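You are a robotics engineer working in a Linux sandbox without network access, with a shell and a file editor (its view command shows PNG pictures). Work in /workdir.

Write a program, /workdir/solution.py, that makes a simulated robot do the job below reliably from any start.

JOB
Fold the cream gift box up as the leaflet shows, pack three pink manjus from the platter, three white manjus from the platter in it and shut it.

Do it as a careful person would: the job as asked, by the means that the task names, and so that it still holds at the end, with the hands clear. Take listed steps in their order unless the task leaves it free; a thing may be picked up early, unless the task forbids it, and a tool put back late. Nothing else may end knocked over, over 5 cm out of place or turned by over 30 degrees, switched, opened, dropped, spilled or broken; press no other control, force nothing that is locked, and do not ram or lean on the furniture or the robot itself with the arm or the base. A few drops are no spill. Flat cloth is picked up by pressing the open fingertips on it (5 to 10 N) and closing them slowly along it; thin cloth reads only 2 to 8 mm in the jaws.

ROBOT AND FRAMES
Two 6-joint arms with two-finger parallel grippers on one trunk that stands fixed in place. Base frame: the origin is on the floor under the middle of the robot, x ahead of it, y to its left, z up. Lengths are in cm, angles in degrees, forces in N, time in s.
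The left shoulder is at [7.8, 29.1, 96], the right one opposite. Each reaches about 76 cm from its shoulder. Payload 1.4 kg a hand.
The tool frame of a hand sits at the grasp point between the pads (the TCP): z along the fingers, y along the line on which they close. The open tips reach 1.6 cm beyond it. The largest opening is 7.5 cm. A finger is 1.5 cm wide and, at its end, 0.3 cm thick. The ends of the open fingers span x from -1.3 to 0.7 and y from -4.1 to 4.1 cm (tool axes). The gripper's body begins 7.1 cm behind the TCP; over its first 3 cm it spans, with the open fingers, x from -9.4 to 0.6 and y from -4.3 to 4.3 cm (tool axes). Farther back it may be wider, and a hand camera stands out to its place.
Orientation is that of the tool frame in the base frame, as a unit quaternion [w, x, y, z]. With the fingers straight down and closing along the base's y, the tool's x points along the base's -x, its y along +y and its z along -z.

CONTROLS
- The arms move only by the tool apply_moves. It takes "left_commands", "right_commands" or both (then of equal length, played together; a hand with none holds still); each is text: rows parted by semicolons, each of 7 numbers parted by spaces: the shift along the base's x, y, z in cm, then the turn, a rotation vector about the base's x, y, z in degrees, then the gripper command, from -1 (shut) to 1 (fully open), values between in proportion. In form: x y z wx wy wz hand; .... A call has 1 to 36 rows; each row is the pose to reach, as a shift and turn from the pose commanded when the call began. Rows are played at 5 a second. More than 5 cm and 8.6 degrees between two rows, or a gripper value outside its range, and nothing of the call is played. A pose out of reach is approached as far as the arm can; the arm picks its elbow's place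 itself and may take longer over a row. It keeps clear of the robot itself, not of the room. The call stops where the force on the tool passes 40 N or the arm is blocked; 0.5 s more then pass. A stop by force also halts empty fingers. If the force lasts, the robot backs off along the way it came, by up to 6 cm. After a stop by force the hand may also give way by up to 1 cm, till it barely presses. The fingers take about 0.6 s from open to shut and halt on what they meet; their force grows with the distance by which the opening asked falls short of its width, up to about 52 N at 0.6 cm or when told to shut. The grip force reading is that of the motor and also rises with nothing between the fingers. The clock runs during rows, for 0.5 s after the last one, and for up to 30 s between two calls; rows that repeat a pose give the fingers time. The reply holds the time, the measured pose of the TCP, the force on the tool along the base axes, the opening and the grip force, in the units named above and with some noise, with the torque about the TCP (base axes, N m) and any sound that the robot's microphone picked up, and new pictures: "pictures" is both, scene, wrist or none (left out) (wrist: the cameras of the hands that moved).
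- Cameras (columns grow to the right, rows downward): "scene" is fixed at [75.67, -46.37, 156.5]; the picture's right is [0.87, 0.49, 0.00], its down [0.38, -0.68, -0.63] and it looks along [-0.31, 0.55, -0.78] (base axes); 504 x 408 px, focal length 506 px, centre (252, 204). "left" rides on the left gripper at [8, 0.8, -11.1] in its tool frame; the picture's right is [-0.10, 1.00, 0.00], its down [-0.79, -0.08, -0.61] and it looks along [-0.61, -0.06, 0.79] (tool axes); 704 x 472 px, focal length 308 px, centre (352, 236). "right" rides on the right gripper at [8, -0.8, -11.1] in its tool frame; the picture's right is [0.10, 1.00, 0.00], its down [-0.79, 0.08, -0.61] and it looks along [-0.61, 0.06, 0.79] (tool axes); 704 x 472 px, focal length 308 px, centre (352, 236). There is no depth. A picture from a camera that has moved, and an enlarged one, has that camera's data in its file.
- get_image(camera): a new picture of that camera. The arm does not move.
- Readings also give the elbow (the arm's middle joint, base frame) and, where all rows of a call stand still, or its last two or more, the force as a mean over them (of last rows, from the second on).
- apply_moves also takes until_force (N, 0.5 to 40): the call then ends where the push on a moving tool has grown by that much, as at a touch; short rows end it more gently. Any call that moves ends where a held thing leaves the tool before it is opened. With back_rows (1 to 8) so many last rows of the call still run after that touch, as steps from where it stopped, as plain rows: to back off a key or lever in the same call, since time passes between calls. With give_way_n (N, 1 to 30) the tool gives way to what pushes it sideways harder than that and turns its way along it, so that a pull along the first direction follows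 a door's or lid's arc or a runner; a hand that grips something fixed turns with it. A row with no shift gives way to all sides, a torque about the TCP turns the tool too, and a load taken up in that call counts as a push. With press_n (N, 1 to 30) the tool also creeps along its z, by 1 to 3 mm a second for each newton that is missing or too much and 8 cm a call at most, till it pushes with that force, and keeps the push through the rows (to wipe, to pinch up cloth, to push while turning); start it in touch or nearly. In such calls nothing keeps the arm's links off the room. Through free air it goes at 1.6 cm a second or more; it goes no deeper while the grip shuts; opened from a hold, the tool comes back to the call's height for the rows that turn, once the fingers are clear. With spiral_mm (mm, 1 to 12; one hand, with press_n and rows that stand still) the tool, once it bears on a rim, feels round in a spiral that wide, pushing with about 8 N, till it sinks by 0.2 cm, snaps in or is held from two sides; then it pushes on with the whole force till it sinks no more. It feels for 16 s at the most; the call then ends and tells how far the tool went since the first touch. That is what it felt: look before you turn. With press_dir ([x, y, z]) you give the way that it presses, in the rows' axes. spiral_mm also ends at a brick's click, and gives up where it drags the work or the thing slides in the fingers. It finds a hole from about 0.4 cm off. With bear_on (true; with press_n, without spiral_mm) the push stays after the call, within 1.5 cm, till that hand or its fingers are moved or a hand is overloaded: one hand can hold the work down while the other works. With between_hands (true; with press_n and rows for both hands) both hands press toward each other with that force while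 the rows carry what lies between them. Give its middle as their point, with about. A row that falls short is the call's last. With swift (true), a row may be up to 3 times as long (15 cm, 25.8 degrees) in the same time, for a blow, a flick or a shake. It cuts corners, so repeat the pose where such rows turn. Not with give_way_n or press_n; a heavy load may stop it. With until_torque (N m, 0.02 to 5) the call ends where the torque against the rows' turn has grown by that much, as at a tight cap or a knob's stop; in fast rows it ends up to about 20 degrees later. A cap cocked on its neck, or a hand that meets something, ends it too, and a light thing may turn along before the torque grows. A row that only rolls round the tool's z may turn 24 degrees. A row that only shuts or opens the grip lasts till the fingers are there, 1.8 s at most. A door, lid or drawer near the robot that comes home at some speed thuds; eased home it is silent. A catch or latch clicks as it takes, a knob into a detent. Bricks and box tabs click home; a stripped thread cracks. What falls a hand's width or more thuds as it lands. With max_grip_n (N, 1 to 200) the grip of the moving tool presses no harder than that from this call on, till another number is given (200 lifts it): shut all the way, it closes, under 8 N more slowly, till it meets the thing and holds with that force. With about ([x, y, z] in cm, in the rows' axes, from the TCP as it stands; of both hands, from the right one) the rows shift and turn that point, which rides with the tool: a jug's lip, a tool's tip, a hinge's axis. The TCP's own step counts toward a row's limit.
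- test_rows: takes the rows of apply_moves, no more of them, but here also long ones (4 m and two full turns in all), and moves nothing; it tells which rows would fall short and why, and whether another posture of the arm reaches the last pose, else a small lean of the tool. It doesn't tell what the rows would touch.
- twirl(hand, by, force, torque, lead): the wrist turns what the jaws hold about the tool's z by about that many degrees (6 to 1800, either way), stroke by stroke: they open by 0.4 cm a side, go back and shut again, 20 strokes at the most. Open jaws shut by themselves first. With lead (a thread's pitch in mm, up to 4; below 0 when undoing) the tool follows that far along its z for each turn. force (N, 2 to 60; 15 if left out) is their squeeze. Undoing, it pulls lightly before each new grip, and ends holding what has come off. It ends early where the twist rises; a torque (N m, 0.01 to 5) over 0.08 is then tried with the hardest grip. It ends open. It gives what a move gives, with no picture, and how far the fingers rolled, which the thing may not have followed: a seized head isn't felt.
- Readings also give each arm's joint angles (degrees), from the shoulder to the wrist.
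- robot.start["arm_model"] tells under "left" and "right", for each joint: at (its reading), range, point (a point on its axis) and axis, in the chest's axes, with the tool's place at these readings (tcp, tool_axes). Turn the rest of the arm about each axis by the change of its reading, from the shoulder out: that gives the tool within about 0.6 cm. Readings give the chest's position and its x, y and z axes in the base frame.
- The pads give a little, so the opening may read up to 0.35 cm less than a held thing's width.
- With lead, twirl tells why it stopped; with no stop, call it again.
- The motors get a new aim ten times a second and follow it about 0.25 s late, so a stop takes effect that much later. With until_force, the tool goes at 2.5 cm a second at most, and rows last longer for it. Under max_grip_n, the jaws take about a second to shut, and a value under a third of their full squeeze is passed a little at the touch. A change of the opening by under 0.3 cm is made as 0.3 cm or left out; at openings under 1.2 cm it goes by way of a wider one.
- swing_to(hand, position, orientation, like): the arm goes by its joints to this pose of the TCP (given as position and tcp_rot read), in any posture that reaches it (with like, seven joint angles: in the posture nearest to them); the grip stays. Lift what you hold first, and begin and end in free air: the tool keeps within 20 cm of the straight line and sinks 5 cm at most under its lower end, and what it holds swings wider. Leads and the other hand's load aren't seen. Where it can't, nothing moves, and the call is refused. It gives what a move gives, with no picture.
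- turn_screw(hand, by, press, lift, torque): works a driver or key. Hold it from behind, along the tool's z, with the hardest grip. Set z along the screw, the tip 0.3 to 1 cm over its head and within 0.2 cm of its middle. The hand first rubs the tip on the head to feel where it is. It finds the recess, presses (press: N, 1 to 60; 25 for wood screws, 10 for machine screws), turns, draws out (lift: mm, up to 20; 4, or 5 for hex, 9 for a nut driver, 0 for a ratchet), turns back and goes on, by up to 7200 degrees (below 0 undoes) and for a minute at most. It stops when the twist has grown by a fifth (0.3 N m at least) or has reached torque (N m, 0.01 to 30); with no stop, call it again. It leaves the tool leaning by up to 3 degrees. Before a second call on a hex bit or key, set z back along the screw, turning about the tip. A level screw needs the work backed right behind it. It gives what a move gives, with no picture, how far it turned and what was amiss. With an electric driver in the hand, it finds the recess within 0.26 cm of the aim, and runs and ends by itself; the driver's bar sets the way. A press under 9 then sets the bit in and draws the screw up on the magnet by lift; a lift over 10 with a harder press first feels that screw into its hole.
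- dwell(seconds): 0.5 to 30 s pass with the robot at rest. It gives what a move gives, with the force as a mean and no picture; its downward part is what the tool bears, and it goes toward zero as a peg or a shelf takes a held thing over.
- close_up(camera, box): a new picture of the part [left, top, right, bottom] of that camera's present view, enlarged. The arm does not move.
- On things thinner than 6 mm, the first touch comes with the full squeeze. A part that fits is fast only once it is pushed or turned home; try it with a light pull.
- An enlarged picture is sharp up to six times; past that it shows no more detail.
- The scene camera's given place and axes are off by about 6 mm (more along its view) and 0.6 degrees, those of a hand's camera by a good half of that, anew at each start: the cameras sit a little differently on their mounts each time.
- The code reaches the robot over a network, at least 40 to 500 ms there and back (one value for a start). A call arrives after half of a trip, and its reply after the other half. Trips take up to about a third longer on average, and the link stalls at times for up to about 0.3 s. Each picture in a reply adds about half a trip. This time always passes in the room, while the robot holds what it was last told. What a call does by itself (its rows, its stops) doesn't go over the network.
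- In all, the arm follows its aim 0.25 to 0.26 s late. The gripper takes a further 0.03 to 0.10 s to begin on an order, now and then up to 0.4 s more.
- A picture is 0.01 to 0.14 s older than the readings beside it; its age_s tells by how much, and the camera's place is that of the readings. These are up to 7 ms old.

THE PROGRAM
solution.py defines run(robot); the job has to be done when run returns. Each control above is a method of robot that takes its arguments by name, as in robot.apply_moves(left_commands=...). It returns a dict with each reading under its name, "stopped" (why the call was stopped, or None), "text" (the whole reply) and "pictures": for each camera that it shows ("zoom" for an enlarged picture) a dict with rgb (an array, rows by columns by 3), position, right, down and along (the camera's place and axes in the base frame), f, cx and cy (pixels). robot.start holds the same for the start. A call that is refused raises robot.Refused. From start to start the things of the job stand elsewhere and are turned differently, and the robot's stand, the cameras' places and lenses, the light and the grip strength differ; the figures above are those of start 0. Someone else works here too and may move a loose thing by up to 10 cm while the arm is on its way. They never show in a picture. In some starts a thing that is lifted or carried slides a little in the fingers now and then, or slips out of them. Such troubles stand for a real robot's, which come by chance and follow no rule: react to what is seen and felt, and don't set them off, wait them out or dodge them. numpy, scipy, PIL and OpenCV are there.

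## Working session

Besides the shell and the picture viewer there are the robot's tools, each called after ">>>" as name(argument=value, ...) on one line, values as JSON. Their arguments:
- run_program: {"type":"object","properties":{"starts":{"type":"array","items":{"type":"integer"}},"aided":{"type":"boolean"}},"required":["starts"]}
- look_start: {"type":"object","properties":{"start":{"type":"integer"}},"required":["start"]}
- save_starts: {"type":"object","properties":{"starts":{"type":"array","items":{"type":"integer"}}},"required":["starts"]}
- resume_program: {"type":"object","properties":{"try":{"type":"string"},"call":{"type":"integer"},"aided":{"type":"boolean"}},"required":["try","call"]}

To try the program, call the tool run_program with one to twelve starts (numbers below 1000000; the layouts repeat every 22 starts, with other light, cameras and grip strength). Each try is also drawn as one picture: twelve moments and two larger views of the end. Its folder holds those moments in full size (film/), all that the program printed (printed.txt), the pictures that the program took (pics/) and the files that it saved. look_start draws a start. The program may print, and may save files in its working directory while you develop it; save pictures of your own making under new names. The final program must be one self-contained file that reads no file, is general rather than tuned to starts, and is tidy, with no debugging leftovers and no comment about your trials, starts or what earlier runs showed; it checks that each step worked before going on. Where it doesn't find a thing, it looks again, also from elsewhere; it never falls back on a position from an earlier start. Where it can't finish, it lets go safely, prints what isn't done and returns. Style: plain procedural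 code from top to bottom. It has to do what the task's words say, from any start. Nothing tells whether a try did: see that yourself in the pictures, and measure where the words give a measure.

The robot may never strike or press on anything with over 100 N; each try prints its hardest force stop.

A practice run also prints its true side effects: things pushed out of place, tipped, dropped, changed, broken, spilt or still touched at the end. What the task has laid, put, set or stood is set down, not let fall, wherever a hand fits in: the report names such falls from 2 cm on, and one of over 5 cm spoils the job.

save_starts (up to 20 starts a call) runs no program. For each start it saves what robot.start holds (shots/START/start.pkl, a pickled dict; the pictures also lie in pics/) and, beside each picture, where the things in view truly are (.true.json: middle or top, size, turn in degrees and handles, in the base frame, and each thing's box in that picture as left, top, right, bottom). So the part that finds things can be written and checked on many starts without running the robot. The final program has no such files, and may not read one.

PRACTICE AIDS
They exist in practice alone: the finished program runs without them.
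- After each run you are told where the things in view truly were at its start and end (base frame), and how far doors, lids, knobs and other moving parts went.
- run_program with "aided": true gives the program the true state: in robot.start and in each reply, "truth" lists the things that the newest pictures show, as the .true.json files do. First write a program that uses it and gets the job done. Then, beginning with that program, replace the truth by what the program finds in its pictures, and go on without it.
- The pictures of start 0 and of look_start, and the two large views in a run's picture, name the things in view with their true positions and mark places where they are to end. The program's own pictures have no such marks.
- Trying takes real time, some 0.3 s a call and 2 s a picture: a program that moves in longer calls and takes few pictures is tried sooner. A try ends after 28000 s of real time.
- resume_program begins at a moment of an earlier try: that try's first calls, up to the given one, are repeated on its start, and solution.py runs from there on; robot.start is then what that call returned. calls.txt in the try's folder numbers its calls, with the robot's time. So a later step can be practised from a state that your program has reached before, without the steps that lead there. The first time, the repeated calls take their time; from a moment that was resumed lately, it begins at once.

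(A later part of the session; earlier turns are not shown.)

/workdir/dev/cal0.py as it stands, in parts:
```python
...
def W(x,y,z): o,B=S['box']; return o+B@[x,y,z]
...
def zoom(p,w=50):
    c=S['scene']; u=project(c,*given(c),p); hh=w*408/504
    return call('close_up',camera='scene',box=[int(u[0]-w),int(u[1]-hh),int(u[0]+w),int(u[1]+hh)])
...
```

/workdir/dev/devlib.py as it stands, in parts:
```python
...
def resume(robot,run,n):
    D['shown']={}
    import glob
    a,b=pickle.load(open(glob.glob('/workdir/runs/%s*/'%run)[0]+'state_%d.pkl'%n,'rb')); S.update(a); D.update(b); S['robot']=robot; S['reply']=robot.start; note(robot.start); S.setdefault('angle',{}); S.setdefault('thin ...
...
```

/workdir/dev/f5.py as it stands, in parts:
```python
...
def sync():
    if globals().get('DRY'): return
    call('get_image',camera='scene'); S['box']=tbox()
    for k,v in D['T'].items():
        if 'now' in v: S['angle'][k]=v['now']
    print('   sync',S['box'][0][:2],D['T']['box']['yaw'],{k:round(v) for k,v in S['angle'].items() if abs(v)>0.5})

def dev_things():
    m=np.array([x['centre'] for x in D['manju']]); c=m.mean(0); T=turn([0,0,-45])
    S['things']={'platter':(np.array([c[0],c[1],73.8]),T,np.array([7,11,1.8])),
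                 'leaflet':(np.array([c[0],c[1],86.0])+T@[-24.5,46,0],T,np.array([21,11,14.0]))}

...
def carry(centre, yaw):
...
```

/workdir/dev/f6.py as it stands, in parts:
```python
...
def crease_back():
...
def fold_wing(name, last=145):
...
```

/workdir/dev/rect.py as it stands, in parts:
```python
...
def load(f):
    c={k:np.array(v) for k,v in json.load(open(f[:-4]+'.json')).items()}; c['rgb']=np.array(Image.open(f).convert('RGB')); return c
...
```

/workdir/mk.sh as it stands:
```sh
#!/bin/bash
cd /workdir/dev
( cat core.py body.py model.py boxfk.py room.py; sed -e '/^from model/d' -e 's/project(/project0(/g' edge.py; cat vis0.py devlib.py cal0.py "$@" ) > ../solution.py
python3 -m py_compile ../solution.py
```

```bash
cd /workdir/dev; cat f6.py e13.py e15.py e16.py e17.py; cat devlib.py cal0.py dry.py
```

```text
def leading(name, x, y, toward, flip, states):
    """Waypoints of a hand that holds a panel at a point, its fingers pointing along the card."""
    toward = unit([*toward, 0])
    G = frame(toward, flip * cross(UP, toward))
    places = [on_panel(name, x, y, **state) for state in states]
    return [way(p, P @ G, 0.0, np.zeros(3), **state) for state, (p, P) in zip(states, places)]


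def opened(w, back=0.0, gap=4.0):
    return dict(w, p=w['p'] - back * w['R'][:, 2], gap=gap, push=np.zeros(3))


def crease_back():
    states = [dict(base=a, bw=a) for a in (0, 10, 20, 30, 42)]
    options = []
    for h, sx, y, lean, flip in product(HANDS, (-1, 1), (-3, 0, 3), (-0.2, 0, 0.2, 0.4, 0.6), (-1, 1)):
        name = 'ls' if sx < 0 else 'rs'
        path = leading(name, sx * 12.2, y, (-sx, lean), flip, states)
        for w in path[1:]:
            w['push'] = -3 * UP
        options.append((abs(y) / 6 + abs(lean - 0.3), h, [opened(path[0], 5), opened(path[0])] + path, (name,)))
    a = choose(options, 'crease the back')
    h, path = a['hand'], a['path']
    travel(h, path[0]['p'], path[0]['R'], 4.0)
    move(speed=1.0, hold=3, options=dict(max_grip_n=200), **{h: path[1:3]})
    move(speed=1.0, spin=3, **{h: path[3:]}); show('tilted', [h])
    call('dwell', seconds=6)
    move(speed=1.0, spin=3, hold=1, **{h: path[-2:1:-1]}); show('down', [h])
    move(speed=1.0, **{h: [path[1], way(), way(), path[0]]})
    S['angle']['bw'] = 24
    park(h)


def fold_wing(name, last=145):
    sx, back, options = (1 if name == 'rlw' else -1), V(0, 1, 0), []
    now = np.array([S['angle'].get(k, 0) for k in ('bw', 'l')])
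    for h, lid, slant, flip in product(HANDS, (5, 15, 25, 35), (-0.3, -0.15, 0, 0.15, 0.3), (-1, 1)):
        upright = dict(bw=76, l=lid)
        states = [upright] + [dict(bw=90, l=lid - 10), upright] * (name == 'llw') + [{**upright, name: a} for a in np.linspace(0, last, 7)[1:]]
        held = leading(name, sx * 12.4, 23.4, (sx * slant, -1), flip, states)
        R, path = held[0]['R'], []
        for f in np.linspace(0, 1, 5):
            state = dict(zip(('bw', 'l'), now + f * ([76, lid] - now)))
            edge = on_panel(name, sx * 12.4, 25.35, **state)[0]
            path.append(finger(R, back, edge + 2.0 * R[:, 2] + 0.2 * back, 6.0, -1.0 * back * (f > 0), **state))
        before = dict(path[0], p=path[0]['p'] + 1.5 * back)
        options.append((abs(slant) * 2 + abs(lid - 15) / 30, h, [opened(before, 4, 6.0), before] + path + held, (name, 'l', 'lf')))
    a, b = perform(options, [(x, y, 0) for x in (-6, 0, 6) for y in (-4.5, -2, 1)], 'fold the ' + name, 16.0)
    h, path = a['hand'], a['path']
    work(a, b, path[1:7]); show('upright', [h])
    work(a, b, path[7:8], 0.7, 3); show('grip', [h]); zoom(W(0, 8, 14), 110)
    work(a, b, path[8:-7] + [way()], 0.7, 5); show('bw', [h])
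    work(a, b, path[-7:], 1.0); show('over', [h]); zoom(W(0, 8, 14), 110)
    call('dwell', seconds=7)
    work(a, b, [path[-2], path[-3], opened(path[-3], 0, 2.5), way(), way(), opened(path[-3], 4, 2.5)]); show('off', [h])
    S['angle'].update({name: 85, 'bw': 54, 'l': 12})
    finish(a, b)


def fold_flap():
    back, options = V(0, 1, 0), []
    now = np.array([S['angle'].get(k, 0) for k in ('bw', 'l')])
    for h, x, flip, lid, low, last in product(HANDS, (-4, 0, 4), (-1, 1), (15, 30), (15, 30), (105, 120, 135)):
        states = [dict(bw=76 + f * (low - 76), l=lid * (1 - f), lf=f * last) for f in np.linspace(0, 1, 8)]
        held = leading('lf', x, 29.0, (0, -1), flip, states)
        R, path = held[0]['R'], []
        for f in np.linspace(0, 1, 4):
            state = dict(zip(('bw', 'l'), now + f * ([76, lid] - now)))
            edge = on_panel('lf', x, 31.35, **state)[0]
            path.append(finger(R, back, edge + 2.3 * R[:, 2] + 0.2 * back, 6.0, np.zeros(3), **state))
        before = dict(path[0], p=path[0]['p'] + 1.5 * back)
        options.append((abs(x) / 10 + (135 - last) / 15, h, [opened(before, 4, 6.0), before] + path + held, ('l', 'lf')))
    a, b = perform(options, [(x, y, 0) for x in (-6, 0, 6) for y in (-4.5, -2, 1)], 'fold the flap', 16.0)
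    h, path = a['hand'], a['path']
    work(a, b, path[1:6]); show('upright', [h])
    work(a, b, path[6:7], 0.7, 3); show('grip', [h])
    work(a, b, path[7:], 1.2); show('over', [h]); zoom(W(0, 14, 10), 110)
    call('dwell', seconds=7)
    work(a, b, [path[-2], path[-3], opened(path[-3], 0, 2.5), way(), way(), opened(path[-3], 4, 2.5)]); show('off', [h])
    S['angle'].update(lf=75, bw=45, l=5)
    finish(a, b)
def run(robot):
    resume(robot,'030',59); dev_things(); sync()
    if globals().get('DRY'): S['angle'].update(ls=70,rs=70)
    for s in ('ls','rs'): bend_side(s,144); sync()
    carry((40.5,13),-45); sync()
    for e,l in (('lfe',155),('rfe',155),('lbe',157),('rbe',157)):
        fold_ear(e,l); sync()
    for s in ('ls','rs'):
        if globals().get('DRY'): S['angle'][s]=70
        bend_side(s,93); sync()
    lift_front(); sync()
    if S['angle']['fw']>6:
        bend_front(); sync()
        if S['angle']['fw']>20: roll_front(); sync()
def run(robot):
    resume(robot,'041',203); h='right'
    move(hold=5, options=dict(max_grip_n=200), **{h: way(gap=0.0, push=np.zeros(3))}); show('full', [h]); sync()
    move(hold=3, **{h: way(push=4*UP)}); show('pull', [h]); sync()
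    move(hold=3, **{h: way(push=-6*UP)}); show('down', [h]); sync()
    move(speed=0.7, **{h: [way(push=np.zeros(3)), way(gap=3.0), way(), way(), way(aim(h)[0] + 6 * UP)]}); show('off', [h])
    release('left'); park('right','left'); sync(); zoom(W(3, -6, 3), 70)
def run(robot):
    resume(robot,'042',206); h='right'
    move(**{h: way(push=np.zeros(3))}); release('left'); park('left')
    move(hold=3, options=dict(max_grip_n=18), **{h: way(gap=0.0)}); show('light', [h]); sync()
    for f in (10,17,24):
        move(hold=2, **{h: way(push=-f*UP)}); show('down %d'%f, [h]); sync()
    move(speed=0.7, **{h: [way(push=np.zeros(3)), way(gap=3.0), way(), way(), way(aim(h)[0] + 6 * UP)]}); show('off', [h])
    park('right'); sync(); zoom(W(3, -6, 3), 70)
def run(robot):
    resume(robot,'043',221); dev_things(); sync()
    carry((33,10),-45); sync()
    crease_back(); sync()
    fold_wing('llw'); sync()
    fold_wing('rlw'); sync()
    fold_flap(); sync(); zoom(W(0, 8, 8), 110)

# ======== dev helpers
import pickle, os
from PIL import Image
np.set_printoptions(precision=2, suppress=True, linewidth=200)
D={'n':0,'T':{},'log':[]}
_call=call
def note(r):
    t=r.get('truth')
    if t:
        for x in t:
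            k=x['name'].replace('cream gift box','').strip() or 'box'
            if 'now' in x: k=''.join(w[0] for w in k.split())
            D['T'][k]=dict(x,n=D['n'])
        D['manju']=[x for x in t if 'manju' in x['name']]
def call(name,**k):
    r=_call(name,**k); D['n']+=1; note(r)
    if name not in ('close_up','get_image'):
        for l in r['text'].split('\n'):
            if l and not l.startswith(('clock','left_','right_','chest','left joints allow','right joints allow','stops so far')): print('   #',D['n'],l[:260])
        D['log'].append(({h:S['sent'][h].copy() for h in HANDS},{a:b for a,b in r.items() if a not in('pictures','text','truth')}))
    D['meas']={h:np.array(S['reply'][h+'_joint angles'])[JOINTS] for h in HANDS}; D['name']=name
    try: pickle.dump(({a:b for a,b in S.items() if a not in('robot','reply')},{a:b for a,b in D.items() if a!='log'}),open('state_%d.pkl'%D['n'],'wb'))
    except Exception as e: print('pickle',e)
    return r
def resume(robot,run,n):
    D['shown']={}
    import glob
    a,b=pickle.load(open(glob.glob('/workdir/runs/%s*/'%run)[0]+'state_%d.pkl'%n,'rb')); S.update(a); D.update(b); S['robot']=robot; S['reply']=robot.start; note(robot.start); S.setdefault('angle',{}); S.setdefault('things',{}); [m.update(axis=np.array(m['axis'])) for m in S['arm'].values()]; S.setdefault('push',{h:np.zeros(3) for h in HANDS})
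def tbox():
    b=D['T']['box']; return np.array([b['centre'][0],b['centre'][1],72.0]),turn([0,0,b['yaw']])
def angles():
    return ' '.join(f"{k}={v['now']:.0f}" for k,v in D['T'].items() if 'now' in v and v['n']==D['n'] and abs(v['now']-D.setdefault('shown',{}).get(k,0))>0.9 and not D['shown'].update({k:v['now']}))
def show(tag='',hands=HANDS):
    r=S['reply']; o,B=S.get('box') or tbox(); s=f"[{D['n']}] {tag}"
    for h in hands:
        p,R=pose(h); a,Ra=aim(h)
        s+=f" {h[0].upper()} {B.T@(p-o)} e{(B.T@(p-a)).round(2)} r{np.linalg.norm(rotvec(R@Ra.T)):.0f} F{(B.T@r[h+'_contact_force']).round(0)} g{r[h+'_finger_gap']:.2f}"
    b=D['T'].get('box')
    print(s.replace('  ',' ').replace('[ ','['),angles(),(f"box{(B.T@(np.array(b['centre'])-o)).round(1)} {b['yaw']:.0f} t{b['tilt']}" if b and b['n']==D['n'] else ''))
def debug(what,*os):
    B=S['box'][1]; o=S['box'][0]
    print(' >',what,*[f"{a['hand'][0]} c{a['cost']:.1f} {a['why'][1]}{a['why'][0]:.1f} p{(B.T@(a['path'][0]['p']-o)).round(0)} z{(B.T@a['path'][0]['R'][:,2]).round(1)} x{(B.T@a['path'][0]['R'][:,0]).round(1)}".replace('  ',' ') for a in os],f"apart {apart(os[0]['balls'],os[1]['balls']).min():.1f}" if len(os)>1 else '') if VERBOSE else 0
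VERBOSE=True

def solve_any(h,p,R):
    return solve(h,p-R@TIP,R,S['arm'][h]['at'].copy(),rounds=80)
def dev_calibrate():
    o,B=tbox(); S['box']=(o,B); top=o+[0,0,0.3]
    move(left=way([31,aim('left')[0][1]+4,93],tool('left',[31,20,0],15)),right=way(*parked('right')))
    for h in HANDS:
        V=[];M=[]
        for pitch,side,roll,dx,dy in ((10,0,0,0,0),(30,20,45,-4,0),(45,0,0,3,3),(30,-20,-45,0,-3),(20,10,-10,5,0)):
            tg=o+B@[dx,dy-(4 if h=='right' else 0),0]; R=tool(h,tg,pitch,side,roll); p=tg+[0,0,10]
            d=R@unit([-0.35,0,0.93]); cam=R@[8,0,-12.7]; p=tg+d*(10+cam[2])/d[2]-cam
            while solve_any(h,p+3*radial(h,p),R)[1]>0.1: p=p-radial(h,p)
            move(hold=1,**{h:way(p,R)}); pic=call('get_image',camera=h)['pictures'][h]
            Rc,tc=given(pic); T,O=chain(h,np.array(S['reply'][h+'_joint angles'])[JOINTS])[:2]; M.append(np.r_[rotvec(O.T@Rc),O.T@(tc-T)])
            Rc,tc,e,ok=fit(pic,B.T@Rc,B.T@(tc-top),ranges=(40,30,20,20,12,8,5,3,3))
            if (np.abs(e)<1).mean()>0.7: V.append((joints(h),pic,B@Rc,top+B@tc))
        m=np.mean(M,0); S['mount'][h]=(turn(m[:3]),m[3:]); f,tp=calibrate(h,V)
        print(h,len(V),f[31:].reshape(-1,6).std(0),f[27:31],S['cal'][h])
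        move(**{h:way(*parked(h))})
    call('get_image',camera='scene')
def W(x,y,z): o,B=S['box']; return o+B@[x,y,z]
def V(x,y,z): return S['box'][1]@np.array([x,y,z],float)
def zoom(p,w=50):
    c=S['scene']; u=project(c,*given(c),p); hh=w*408/504
    return call('close_up',camera='scene',box=[int(u[0]-w),int(u[1]-hh),int(u[0]+w),int(u[1]+hh)])
def cs(a): return np.cos(np.radians(a)),np.sin(np.radians(a))
def wzoom(h,w=70):
    pic=S['scene']; R,t=S['mount'][h]; u=project(dict(f=308.4,cx=352,cy=236),R,t,np.array([0.,0,1.6])); hh=w*472/704
    return call('close_up',camera=h,box=[int(u[0]-w),int(u[1]-hh),int(u[0]+w),int(u[1]+hh)])
"""dry run: python3 dry.py [start]  (solution.py with a perfect kinematic robot)"""
import sys,os,pickle,json,numpy as np,types
os.makedirs('/tmp/dry',exist_ok=True); os.chdir('/tmp/dry')
G={}; exec(compile(open('/workdir/solution.py').read(),'solution.py','exec'),G); S=G['S']
k=int(sys.argv[1]) if len(sys.argv)>1 else 0
st=pickle.load(open(f'/workdir/shots/{k}/start.pkl','rb'))
st['truth']=sum([json.load(open(f'/workdir/shots/{k}/pics/000_{c}.true.json'))['things'] for c in ('scene',)],[])
class Fake:
    start=st; Refused=RuntimeError
    def reply(s):
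        r={a:b for a,b in st.items() if a not in('truth',)}; r['text']=''
        for h in G['HANDS']:
            q=S['aim'][h]; r[h+'_joint angles']=list(np.insert(q,2,0)); r[h+'_finger_gap']=S['grip'][h]
        return r
    def __getattr__(s,n): return lambda **k: s.reply()
if '-v' not in sys.argv: G['show']=lambda *a,**k:None
G['DRY']=True; G['zoom']=G['wzoom']=lambda *a,**k:None
G['run'](Fake()); print('dry ok',G['D']['n'])
```

```bash
cd /workdir/dev; cat edge.py vis0.py; cat e10.py e11.py e12.py; cat ../mont.py
```

```text
import numpy as np,cv2
from scipy.spatial.transform import Rotation as Rot
from scipy.ndimage import map_coordinates
from model import *
def outline(step=0.5):
    polys=[np.array(v[3],float) for v in PANELS.values()]; P=[];N=[]
    def inside(p): return any(cv2.pointPolygonTest(q.astype(np.float32),(float(p[0]),float(p[1])),False)>=0 for q in polys)
    for k,q in enumerate(polys+[np.array(s) for s in SLOTS]):
        slot=k>=len(polys)
        area=np.sum(q[:,0]*np.roll(q[:,1],-1)-q[:,1]*np.roll(q[:,0],-1))
        for a,b in zip(q,np.roll(q,-1,0)):
            L=np.linalg.norm(b-a); t=(b-a)/L; n=np.array([t[1],-t[0]])*np.sign(area)*(-1 if slot else 1)
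            m=int(L/step)
            for f in (np.arange(m)+0.5)/max(m,1):
                p=a+(b-a)*f
                if slot or not inside(p+0.1*n): P.append([*p,0]);N.append([*n,0])
    return np.array(P),np.array(N)
OP,ON=outline()
def camR(c): return np.c_[c['right'],c['down'],c['along']]
def project(c,Rc,tc,P):
    d=(P-tc)@Rc; z=np.maximum(d[:,2],1); return np.c_[c['cx']+c['f']*d[:,0]/z,c['cy']+c['f']*d[:,1]/z],d[:,2]
def fit(c,Rc,tc,P=OP,N=ON,ranges=(30,20,12,8,5,3,3),prior=None):
    """Rc,tc: camera pose in the box frame"""
    B=cv2.GaussianBlur(c['rgb'][...,2].astype(np.float32),(0,0),0.8); H,W=B.shape
    dark=cv2.dilate(cv2.morphologyEx((c['rgb'].max(2)<95).astype(np.uint8),cv2.MORPH_OPEN,np.ones((9,9))),np.ones((7,7)))
    for r in ranges:
        u,z=project(c,Rc,tc,P); t=project(c,Rc,tc,P+0.1*np.cross([0,0,1],N))[0]-u
        n=np.c_[t[:,1],-t[:,0]]; n/=np.linalg.norm(n,axis=1)[:,None]+1e-9; n*=np.sign(((project(c,Rc,tc,P+0.1*N)[0]-u)*n).sum(1))[:,None]
        ok=(z>5)&(u[:,0]>2)&(u[:,0]<W-2)&(u[:,1]>2)&(u[:,1]<H-2)
        s=np.arange(-r-2,r+2.01,0.5); X=u[:,None]+s[None,:,None]*n[:,None]-0.5
        I=map_coordinates(B,[X[...,1],X[...,0]],order=1,mode='nearest'); D=map_coordinates(dark,[X[...,1],X[...,0]],order=0,mode='nearest')
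        G=(I[:,:-4]-I[:,4:])*(D[:,2:-2]==0); s2=s[2:-2]
        k=np.argmax(np.minimum(G,25)*np.exp(-0.5*(s2/r)**2)+0.1*G,1).clip(1,len(s2)-2); i=np.arange(len(k))
        for _ in range(3): k=(k+(G[i,k+1]>G[i,k]).astype(int)-(G[i,k-1]>G[i,k])).clip(1,len(s2)-2)
        g=G[i,k]; den=G[i,k-1]+G[i,k+1]-2*g; off=s2[k]+0.5*np.clip(0.5*(G[i,k-1]-G[i,k+1])/np.where(den<0,den,-1),-1,1)
        ok&=g>6; tgt=u+off[:,None]*n
        for it in range(4):
            def res(x): return ((project(c,Rot.from_rotvec(x[:3]).as_matrix()@Rc,tc+x[3:],P[ok])[0]-tgt[ok])*n[ok]).sum(1)
            e=res(np.zeros(6)); Jm=np.stack([(res(np.eye(6)[j]*1e-4)-e)/1e-4 for j in range(6)],1)
            w=1/(1+(e/max(0.6,r/4))**2)
            x=-np.linalg.solve(Jm.T@(w[:,None]*Jm)+np.diag([1,1,1,.01,.01,.01])*r*r*30,Jm.T@(w*e))
            Rc=Rot.from_rotvec(x[:3]).as_matrix()@Rc; tc=tc+x[3:]
    return Rc,tc,e,ok

# ---------------------------------------------------------------- seeing (first version)
def project(pic, R, t, P):
    d = (P - t) @ R
    z = np.maximum(d[..., 2:], 1)
    return pic['f'] * d[..., :2] / z + [pic['cx'], pic['cy']]

def given(pic):
    return Rotation.from_matrix(np.c_[pic['right'], pic['down'], pic['along']]).as_matrix(), np.array(pic['position'], float)

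def fingertip_pixel(red, guess):
    x0, y0 = int(guess[0]) - 25, int(guess[1]) - 25
    g = cv2.GaussianBlur(red.astype(np.float32), (0, 0), 0.7)[y0:y0 + 60, x0:x0 + 50]
    lo, hi = np.percentile(g[45:], 15), np.median(g[:8])
    dark = np.clip((hi - g) / (hi - lo), 0, 1)
    _, labels = cv2.connectedComponents(cv2.morphologyEx((dark > 0.5).astype(np.uint8), cv2.MORPH_OPEN, np.ones((3, 3))))
    ys, xs = np.nonzero(labels == np.bincount(labels[-1][labels[-1] > 0]).argmax())
    top = ys.min()
    column = xs[ys <= top + 2].mean()
    profile = map_coordinates(dark, [np.arange(top - 3, top + 3), np.full(6, column)], order=1)
    return np.array([x0 + column + 0.5, y0 + top + 3 - np.clip(profile / profile[-1], 0, 1).sum()])

FINGERTIPS = np.array([[0.58, -3.96, 1.58], [0.58, 3.96, 1.58]])

def calibrate(h, views):
    """views: (joint angles, picture, camera axes, camera place)"""
    pic = views[0][1]
    R, t = S['mount'][h]
    red = np.max([v[1]['rgb'][..., 0] for v in views], 0)
    seen = np.array([fingertip_pixel(red, u) for u in project(pic, R, t, FINGERTIPS)])
    def residuals(x):
        c = CAL_MEAN + x * CAL_SPREAD
        out = [x, (project(pic, turn(c[21:24]) @ R, t + c[24:27], FINGERTIPS) - seen).ravel() / 0.5]
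        for q, _, Rc, tc in views:
            Rm, tm = camera_pose(h, q, c)
            lever = 22 * Rc[:, 2]
            out += [rotvec(Rm @ Rc.T) / 0.15, (tm + Rm @ Rc.T @ lever - tc - lever) / 0.05]
        return np.concatenate(out)
    fit = least_squares(residuals, (S['cal'][h] - CAL_MEAN) / CAL_SPREAD, loss='soft_l1', f_scale=2.5, max_nfev=15)
    S['cal'][h] = CAL_MEAN + fit.x * CAL_SPREAD
    return fit.fun, seen - project(pic, R, t, FINGERTIPS)
def run(robot):
    resume(robot,'030',102); h='right'
    out=V(0,-1,0); R=aim(h)[1]; edge=W(2.5,-18.22,0)
    def go(tag,d,z,push,speed=0.6,pic=True):
        move(speed=speed,right=finger(R,out,edge+d*out+z*UP,6.5,push),left=way(push=-16*UP-0.7*push*[1,1,0])); show(tag,[h])
        if pic: wzoom(h,150); zoom(edge+[0,0,0.5],16)
    go('a',1.1,0.5,np.zeros(3),pic=False)
    go('b',0.9,0,-2.5*UP)
    go('c',0,0,-2.5*UP-7*out)
    go('d',0,0,-7*out)
    go('e',0,0.25,0.5*UP-7*out)
    go('f',0,0.5,1*UP-7*out)
    go('g',0.05,1.0,1*UP-7*out)
def run(robot):
    resume(robot,'036',106); dev_things(); sync()
    lift_front(); sync()
    if S['angle']['fw']>6:
        raise_front(); sync()
        if S['angle']['fw']>20: roll_front(); sync()
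def run(robot):
    resume(robot,'030',59); dev_things(); sync()
    name,sx='ls',-1
    options=[]
    for y in (-2,0,2,4):
        for camera in (-1,1):
            R=leaning((0,0,-1),(0,camera,0))
            path=edge_path(name,sx,y,R,1,5.0)[8:]
            path=[dict(path[0],p=path[0]['p']+V(sx,0,4),push=np.zeros(3))]+path
            options.append((abs(y)/12,'left',path,('table',name,'lfe','lbe')))
    a,b=choose_pair(options,holds([(-sx*x,y,0) for x in (3,6) for y in (-5,-2.5,0,2.5,5)],path),'bend')
    h,path=a['hand'],a['path']
    press(b); travel(h,path[0]['p'],path[0]['R'],path[0]['gap'])
    for t in (0,0,5,10,20,30):
        work(a,b,path[1:-1]); show('over',[h])
        if t: call('dwell',seconds=t); sync()
        work(a,b,[dict(w,push=np.zeros(3)) for w in path[-2:0:-2]]+[path[0]]); show('back %d'%t,[h])
    call('dwell',seconds=20); sync()
import sys,glob
from PIL import Image,ImageDraw
# mont.py pattern cols [scale] [run]
d=sorted(glob.glob('runs/*'))[-1] if len(sys.argv)<5 else glob.glob('runs/%s_*'%sys.argv[4])[0]
fs=sorted(sum([glob.glob(d+'/'+p) for p in sys.argv[1].split(',')],[])); cols=int(sys.argv[2]); sc=float(sys.argv[3]) if len(sys.argv)>3 else 1
ims=[Image.open(f).convert('RGB') for f in fs]
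w=int(max(i.width for i in ims)*sc); h=int(max(i.height for i in ims)*sc)
W=Image.new('RGB',(w*cols,h*((len(ims)+cols-1)//cols)))
for j,(f,im) in enumerate(zip(fs,ims)):
    im=im.resize((int(im.width*sc),int(im.height*sc)),Image.LANCZOS); dr=ImageDraw.Draw(im); dr.rectangle([0,0,90,12],fill='black'); dr.text((2,0),f.split('/')[-1][:-4],fill='yellow')
    W.paste(im,((j%cols)*w,(j//cols)*h))
W.save('view/a.png'); print(d,len(fs),W.size)
```

```bash
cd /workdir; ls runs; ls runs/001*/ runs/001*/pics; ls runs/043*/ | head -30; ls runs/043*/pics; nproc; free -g
```

```text
003_start2
004_start2
005_start0
006_start0
007_start2
008_start2
009_start2
009_start9
010_start0
011_start0
012_start0
013_start0
014_start0
015_start0
016_start0
017_start0
018_start0
019_start0
020_start0
021_start0
022_start0
023_start0
024_start0
025_start0
026_start0
027_start0
028_start0
029_start0
030_start0
031_start0
032_start0
033_start0
034_start0
035_start0
036_start0
037_start0
038_start0
039_start0
040_start0
041_start0
042_start0
043_start0
calls.txt
film
film.png
pics
printed.txt
solution.py
state_207.pkl
state_208.pkl
state_209.pkl
state_210.pkl
state_211.pkl
state_212.pkl
state_213.pkl
state_214.pkl
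state_215.pkl
state_216.pkl
state_217.pkl
state_218.pkl
state_219.pkl
state_220.pkl
state_221.pkl
257_scene.json
257_scene.png
259_scene.json
259_scene.png
261_scene.json
261_scene.png
263_scene.json
263_scene.png
266_scene.json
266_scene.png
267_zoom.json
267_zoom.png
2
               total        used        free      shared  buff/cache   available
Mem:               3           0           3           0           0           3
Swap:              0           0           0ls: cannot access 'runs/001*/': No such file or directory
ls: cannot access 'runs/001*/pics': No such file or directory
```

View /workdir/start0/pics/000_scene.png

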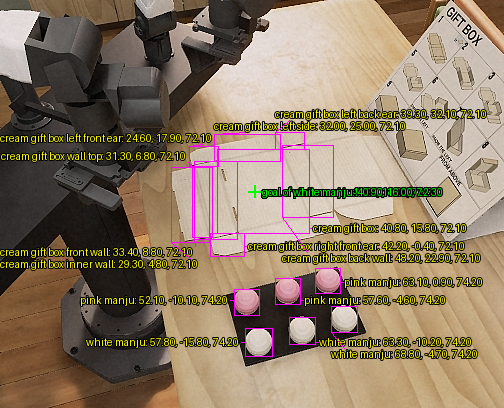

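```bash
cd /workdir; ls runs/003_start2/pics runs/004_start2/pics runs/005_start0/pics; ls view; cat start0/pics/000_scene.true.json 2>/dev/null | head -50; python3 -c "
import json
d=json.load(open('shots/0/pics/000_scene.true.json'))
for t in d['things']: print(t)
print([k for k in d])
"
```

```text
runs/003_start2/pics:
000_left.json
000_left.png
000_right.json
000_right.png
000_scene.json
000_scene.png
001_zoom.json
001_zoom.png
002_zoom.json
002_zoom.png
003_zoom.json
003_zoom.png
004_zoom.json
004_zoom.png
005_zoom.json
005_zoom.png
006_zoom.json
006_zoom.png

runs/004_start2/pics:
000_left.json
000_left.png
000_right.json
000_right.png
000_scene.json
000_scene.png
001_zoom.json
001_zoom.png
002_zoom.json
002_zoom.png
003_zoom.json
003_zoom.png
004_zoom.json
004_zoom.png
005_zoom.json
005_zoom.png
006_zoom.json
006_zoom.png
007_zoom.json
007_zoom.png
008_zoom.json
008_zoom.png
009_zoom.json
009_zoom.png
010_zoom.json
010_zoom.png
011_zoom.json
011_zoom.png

runs/005_start0/pics:
000_left.json
000_left.png
000_right.json
000_right.png
000_scene.json
000_scene.png
001_left.json
001_left.png
001_right.json
001_right.png
001_scene.json
001_scene.png
002_left.json
002_left.png
002_right.json
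002_right.png
002_scene.json
002_scene.png
004_right.json
004_right.png
005_zoom.json
005_zoom.png
008_right.json
008_right.png
a.png
leaf.png
s0.png
scenes0.png
scenes1.png
{'name': 'cream gift box', 'centre': [40.8, 15.8, 72.1], 'size': [20.3, 15.3, 0.3], 'yaw': -46.0, 'tilt': 0, 'foot_top_z': [72.0, 72.3], 'box': [217, 149, 309, 233]}
{'name': 'pink manju', 'centre': [63.1, 0.9, 74.2], 'size': [4.6, 4.6, 2.8], 'yaw': -45.0, 'tilt': 0, 'foot_top_z': [72.8, 75.6], 'box': [315, 268, 340, 293]}
{'name': 'cream gift box inside', 'top': [40.9, 16.0, 72.3], 'size': [17.6, 11.6], 'yaw': -46.0}
{'name': 'pink manju', 'centre': [57.6, -4.6, 74.2], 'size': [4.6, 4.6, 2.8], 'yaw': -45.0, 'tilt': 0, 'foot_top_z': [72.8, 75.6], 'box': [275, 278, 300, 304]}
{'name': 'pink manju', 'centre': [52.1, -10.1, 74.2], 'size': [4.6, 4.6, 2.8], 'yaw': -45.0, 'tilt': 0, 'foot_top_z': [72.8, 75.6], 'box': [234, 289, 259, 315]}
{'name': 'white manju', 'centre': [57.8, -15.8, 74.2], 'size': [4.6, 4.6, 2.8], 'yaw': -45.0, 'tilt': 0, 'foot_top_z': [72.8, 75.6], 'box': [245, 328, 272, 356]}
{'name': 'white manju', 'centre': [63.3, -10.2, 74.2], 'size': [4.6, 4.6, 2.8], 'yaw': -45.0, 'tilt': 0, 'foot_top_z': [72.8, 75.6], 'box': [289, 317, 315, 344]}
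{'name': 'white manju', 'centre': [68.8, -4.7, 74.2], 'size': [4.6, 4.6, 2.8], 'yaw': -45.0, 'tilt': 0, 'foot_top_z': [72.8, 75.6], 'box': [331, 306, 357, 332]}
{'name': 'cream gift box left front ear', 'centre': [24.6, 17.9, 72.1], 'handles': [[23.6, 15.6, 72.1]], 'moves': 'turns', 'axis': [-0.69, 0.72, 0.0], 'pivot': [26.6, 20.0, 72.1], 'now': -0.0, 'shut_open': [90.0, 0.0], 'box': [189, 146, 218, 166]}
{'name': 'cream gift box front wall', 'centre': [33.4, 8.8, 72.1], 'moves': 'turns', 'axis': [-0.69, 0.72, 0.0], 'pivot': [35.2, 10.5, 72.1], 'now': -0.0, 'shut_open': [90.0, 0.0], 'box': [194, 161, 237, 239]}
{'name': 'cream gift box wall top', 'centre': [31.3, 6.8, 72.1], 'moves': 'turns', 'axis': [-0.69, 0.72, 0.0], 'pivot': [31.6, 7.0, 72.1], 'now': -0.0, 'shut_open': [90.0, 0.0], 'box': [192, 167, 212, 237]}
{'name': 'cream gift box left side', 'centre': [32.0, 25.0, 72.1], 'moves': 'turns', 'axis': [0.72, 0.69, 0.0], 'pivot': [33.7, 23.2, 72.1], 'now': 0.0, 'shut_open': [90.0, 0.0], 'box': [214, 134, 280, 161]}
{'name': 'cream gift box inner wall', 'centre': [29.3, 4.8, 72.1], 'handles': [[28.0, 3.6, 72.1]], 'moves': 'turns', 'axis': [-0.69, 0.72, 0.0], 'pivot': [31.1, 6.5, 72.1], 'now': -0.0, 'shut_open': [90.0, 0.0], 'box': [171, 167, 209, 242]}
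{'name': 'cream gift box right front ear', 'centre': [42.2, -0.4, 72.1], 'handles': [[40.2, -1.7, 72.1]], 'moves': 'turns', 'axis': [-0.69, 0.72, 0.0], 'pivot': [44.3, 1.6, 72.1], 'now': -0.0, 'shut_open': [90.0, 0.0], 'box': [210, 233, 244, 256]}
{'name': 'cream gift box left back ear', 'centre': [39.3, 32.1, 72.1], 'handles': [[41.6, 32.8, 72.1]], 'moves': 'turns', 'axis': [0.69, -0.72, 0.0], 'pivot': [37.2, 30.1, 72.1], 'now': 0.0, 'shut_open': [90.0, 0.0], 'box': [275, 132, 304, 149]}
{'name': 'cream gift box back wall', 'centre': [48.2, 22.9, 72.1], 'moves': 'turns', 'axis': [0.69, -0.72, 0.0], 'pivot': [46.3, 21.1, 72.1], 'now': -0.0, 'shut_open': [90.0, 0.0], 'box': [282, 145, 333, 217]}
['time_s', 'things']
```

View /workdir/runs/043_start0/pics/267_zoom.png

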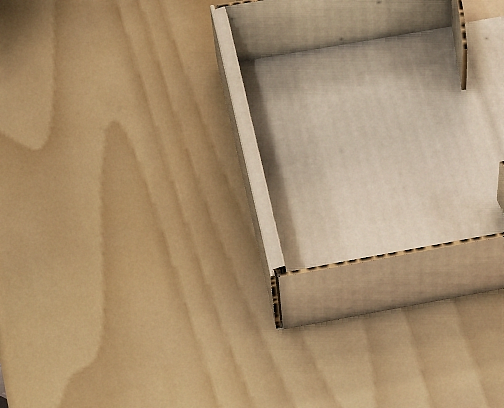

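View /workdir/view/leaf.png

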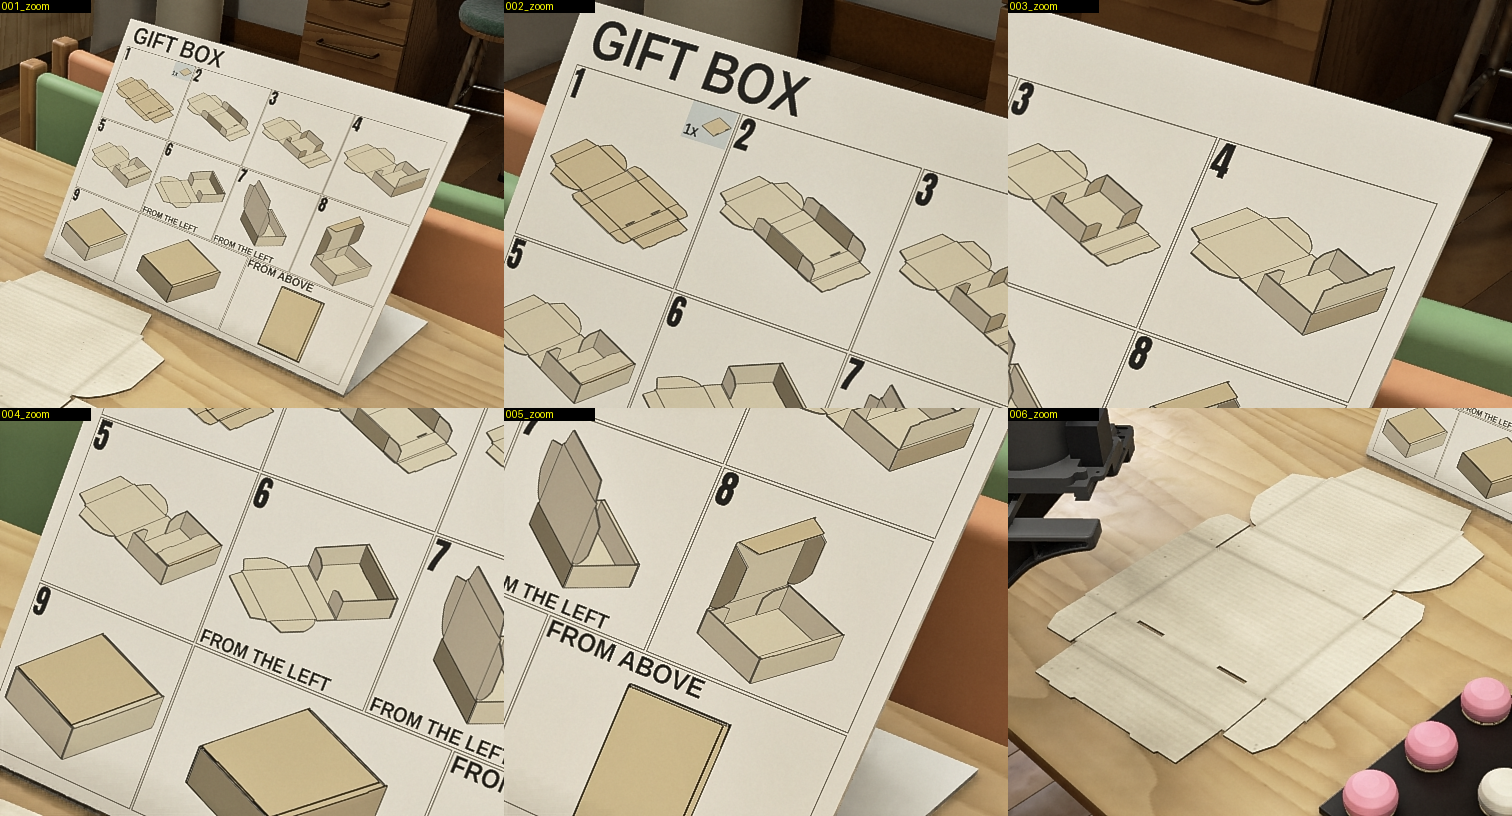

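```bash
cd /workdir; cat > dev/e17.py <<'E'
def run(robot):
    resume(robot,'043',221); dev_things(); sync()
    carry((33,10),-45); sync()
    crease_back(); sync(); zoom(W(0, 8, 8), 110)
    fold_wing('llw'); sync(); zoom(W(0, 8, 8), 110)
E
./mk.sh f5.py f6.py e17.py; cd dev; time OMP_NUM_THREADS=1 python3 dry.py
```

```text
 > carry l c0.0 rbe2.3 p[10. 3. 7.] z[ 0. 0. -1.] x[0. 1. 0.] 
 > crease the back l c0.1 base1.7 p[10. -1. 7.] z[-0.  0.2 -1. ] x[-0. -1. -0.2] 
 > fold the llw l c0.0 lf0.3 p[-12. 22.  9.] z[ 0. 0. -1.] x[-1. -0. 0.] r c0.2 rs2.0 p[ 6. -2. 0.] z[-0.  0.3 -1. ] x[ 0.1 -1. -0.3] apart 2.3
dry ok 245
real	0m3.362s
user	0m3.063s
sys	0m0.122s
```

>>> resume_program(try="043_start0", call=221, aided=true)

```text
start 0: the program ran to its end; ended at 812 s after 32 calls; force stops 0; side effects: none; picture: runs/044_start0/film.png
truly, at the start (base frame, cm): cream gift box middle [40.8, 15.8, 72.1], turned -46.0 degrees; pink manju middle [63.1, 0.9, 74.2], turned -45.0 degrees; cream gift box inside top [40.9, 16.0, 72.3], turned -46.0 degrees; pink manju middle [57.6, -4.6, 74.2], turned -45.0 degrees; pink manju middle [52.1, -10.1, 74.2], turned -45.0 degrees; white manju middle [57.8, -15.8, 74.2], turned -45.0 degrees; white manju middle [63.3, -10.2, 74.2], turned -45.0 degrees; white manju middle [68.8, -4.7, 74.2], turned -45.0 degrees; cream gift box left front ear middle [24.6, 17.9, 72.1], turned to -0.0 degrees (shut 90.0, open 0.0); cream gift box front wall middle [33.4, 8.8, 72.1], turned to -0.0 degrees (shut 90.0, open 0.0); cream gift box wall top middle [31.3, 6.8, 72.1], turned to -0.0 degrees (shut 90.0, open 0.0); cream gift box left side middle [32.0, 25.0, 72.1], turned to 0.0 degrees (shut 90.0, open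 0.0); cream gift box inner wall middle [29.3, 4.8, 72.1], turned to -0.0 degrees (shut 90.0, open 0.0); cream gift box right front ear middle [42.2, -0.4, 72.1], turned to -0.0 degrees (shut 90.0, open 0.0); cream gift box left back ear middle [39.3, 32.1, 72.1], turned to 0.0 degrees (shut 90.0, open 0.0); cream gift box back wall middle [48.2, 22.9, 72.1], turned to -0.0 degrees (shut 90.0, open 0.0)
truly, at the end (base frame, cm): cream gift box middle [33.0, 10.2, 72.1], turned -45.0 degrees; pink manju middle [63.1, 0.9, 74.2], turned -45.0 degrees; cream gift box inside top [33.1, 10.3, 72.3], turned -45.0 degrees; pink manju middle [57.6, -4.6, 74.2], turned -45.0 degrees; pink manju middle [52.1, -10.1, 74.2], turned -45.0 degrees; white manju middle [57.8, -15.8, 74.2], turned -45.0 degrees; white manju middle [63.3, -10.2, 74.2], turned -45.0 degrees; white manju middle [68.8, -4.7, 74.2], turned -45.0 degrees; cream gift box left lid wing middle [37.8, 29.1, 80.7], turned to 81.9 degrees (shut 90.0, open 0.0); cream gift box lid flap middle [50.8, 28.1, 84.3], turned to -16.8 degrees (shut 90.0, open 0.0); cream gift box left back ear middle [32.7, 20.3, 74.8], turned to 96.4 degrees (shut 90.0, open 0.0); cream gift box lid middle [45.5, 22.7, 79.0], turned to 10.0 degrees (shut 90.0, open 0.0); cream gift box left side middle [25.7, 17.4, 74.7], turned to 88.8 degrees (shut 90.0, open 0.0); cream gift box right front ear middle [32.9, -0.1, 74.7], turned to 89.6 degrees (shut 90.0, open 0.0); cream gift box back wall middle [40.0, 17.2, 73.4], turned to 28.5 degrees (shut 90.0, open 0.0); cream gift box wall top middle [27.8, 5.0, 77.3], turned to 78.7 degrees (shut 90.0, open 0.0)
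truly, parts that move: cream gift box left front ear turns from 90 (shut) to 0 (open) degrees: -0 at the start, -0 to 91.9 on the way, 89.6 at the end; cream gift box front wall turns from 90 (shut) to 0 (open) degrees: -0 at the start, -0 to 90.5 on the way, 89.6 at the end; cream gift box wall top turns from 90 (shut) to 0 (open) degrees: -0 at the start, -0 to 86.7 on the way, 78.7 at the end; cream gift box left side turns from 90 (shut) to 0 (open) degrees: 0 at the start, 0 to 89 on the way, 88.8 at the end; cream gift box inner wall turns from 90 (shut) to 0 (open) degrees: -0 at the start, -0 to 110.3 on the way, 100.3 at the end; cream gift box right front ear turns from 90 (shut) to 0 (open) degrees: -0 at the start, -0 to 89.6 on the way, 89.6 at the end; cream gift box left back ear turns from 90 (shut) to 0 (open) degrees: 0 at the start, 0 to 97.2 on the way, 96.4 at the end; cream gift box back wall turns from 90 (shut) to 0 (open) degrees: -0 at the start, -0.2 to 79.5 on the way, 28.5 at the end
   sync [40.9 12.9] -48.0 {'ls': 89, 'lfe': 90, 'rfe': 90, 'lbe': 97, 'iw': 100, 'rs': 89, 'fw': 90, 'wt': 79, 'rbe': 98}
 > carry l c0.0 rbe2.3 p[10. 3. 7.] z[ 0. 0. -1.] x[0. 1. 0.] 
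[224] grip L [10.23 2.74 2.98] e[0.02 -0.26 -0.22] r1 F[0. 0. 0.] g0.22 rfe=90 box[0.1 0.  0.2] -48 t0
[225] moved L [10.21 2.84 3.17] e[-0.  -0.16 -0.23] r1 F[-1. -1. -1.] g0.22  box[0.  0.3 0.2] -45 t0
   sync [33.2 10.2] -45.0 {'ls': 89, 'lfe': 90, 'rfe': 90, 'lbe': 97, 'iw': 100, 'rs': 90, 'fw': 90, 'wt': 79, 'rbe': 98}
 > crease the back l c0.1 base1.7 p[10. -1. 7.] z[-0.  0.2 -1. ] x[-0. -1. -0.2] 
[231] tilted L [10.07 3.3  6.76] e[-0.08 -0.04 -0.03] r2 F[-2. -2. 3.] g0.22 bw=41 rbe=97 box[-0.1  1.8  5.3] -45 t41
[233] down L [10.09 -0.38 2.18] e[-0.06 -0.38 -0.02] r1 F[2. -0. -0.] g0.22 bw=16 box[-0.1 -0.1  0.2] -45 t0
   sync [33.  10.2] -45.0 {'ls': 89, 'lfe': 90, 'rfe': 90, 'lbe': 96, 'bw': 16, 'iw': 100, 'rs': 90, 'fw': 90, 'wt': 79, 'rbe': 97, 'rlw': 1}
 > fold the llw l c0.0 lf0.3 p[-12. 23.  7.] z[ 0. 0. -1.] x[-1. -0. 0.] r c0.2 rs1.9 p[ 6. -2. 0.] z[-0.  0.3 -1. ] x[ 0.1 -1. -0.3] apart 2.2
[241] upright L [-12.33  7.46 16.61] e[0.07 1.55 0.97] r5 F[-1. 4. 6.] g6.05 bw=73 llw=10 box[0.  0.  0.1] -45 t0
[242] grip L [-12.39 10.45 16.86] e[0.01 1.74 1.12] r5 F[-2. 2. 7.] g0.31 llw=-2 box[0.  0.  0.1] -45 t0
[244] bw L [-12.36  8.03 17.15] e[0.04 1.31 1.29] r4 F[-0. 1. 8.] g0.24 bw=80 box[0.  0.  0.1] -45 t0
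[245] over L [-7.67 8.01 16.7 ] e[-0.09 0.82 0.98] r7 F[-2. 4. 7.] g0.31 llw=137 lf=-36 box[0.  0.  0.1] -45 t0
[248] off L [-9.29 5.71 19.74] e[0.15 -0.29 0.05] r1 F[-1. 0. -0.] g2.51 bw=28 box[0.  0.  0.1] -45 t0
   sync [33.  10.2] -45.0 {'ls': 89, 'lfe': 90, 'rfe': 90, 'lbe': 96, 'bw': 28, 'llw': 82, 'l': 10, 'lf': -17, 'iw': 100, 'rs': 90, 'fw': 90, 'wt': 79, 'rbe': 97, 'rlw': 1}
```

```bash
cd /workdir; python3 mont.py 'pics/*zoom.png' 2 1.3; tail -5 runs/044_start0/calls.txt
```

```text
runs/044_start0 5 (1310, 1590)
249 802.1 s apply_moves
250 806.2 s apply_moves
251 810.8 s apply_moves
252 811.1 s get_image
253 811.6 s close_up
```

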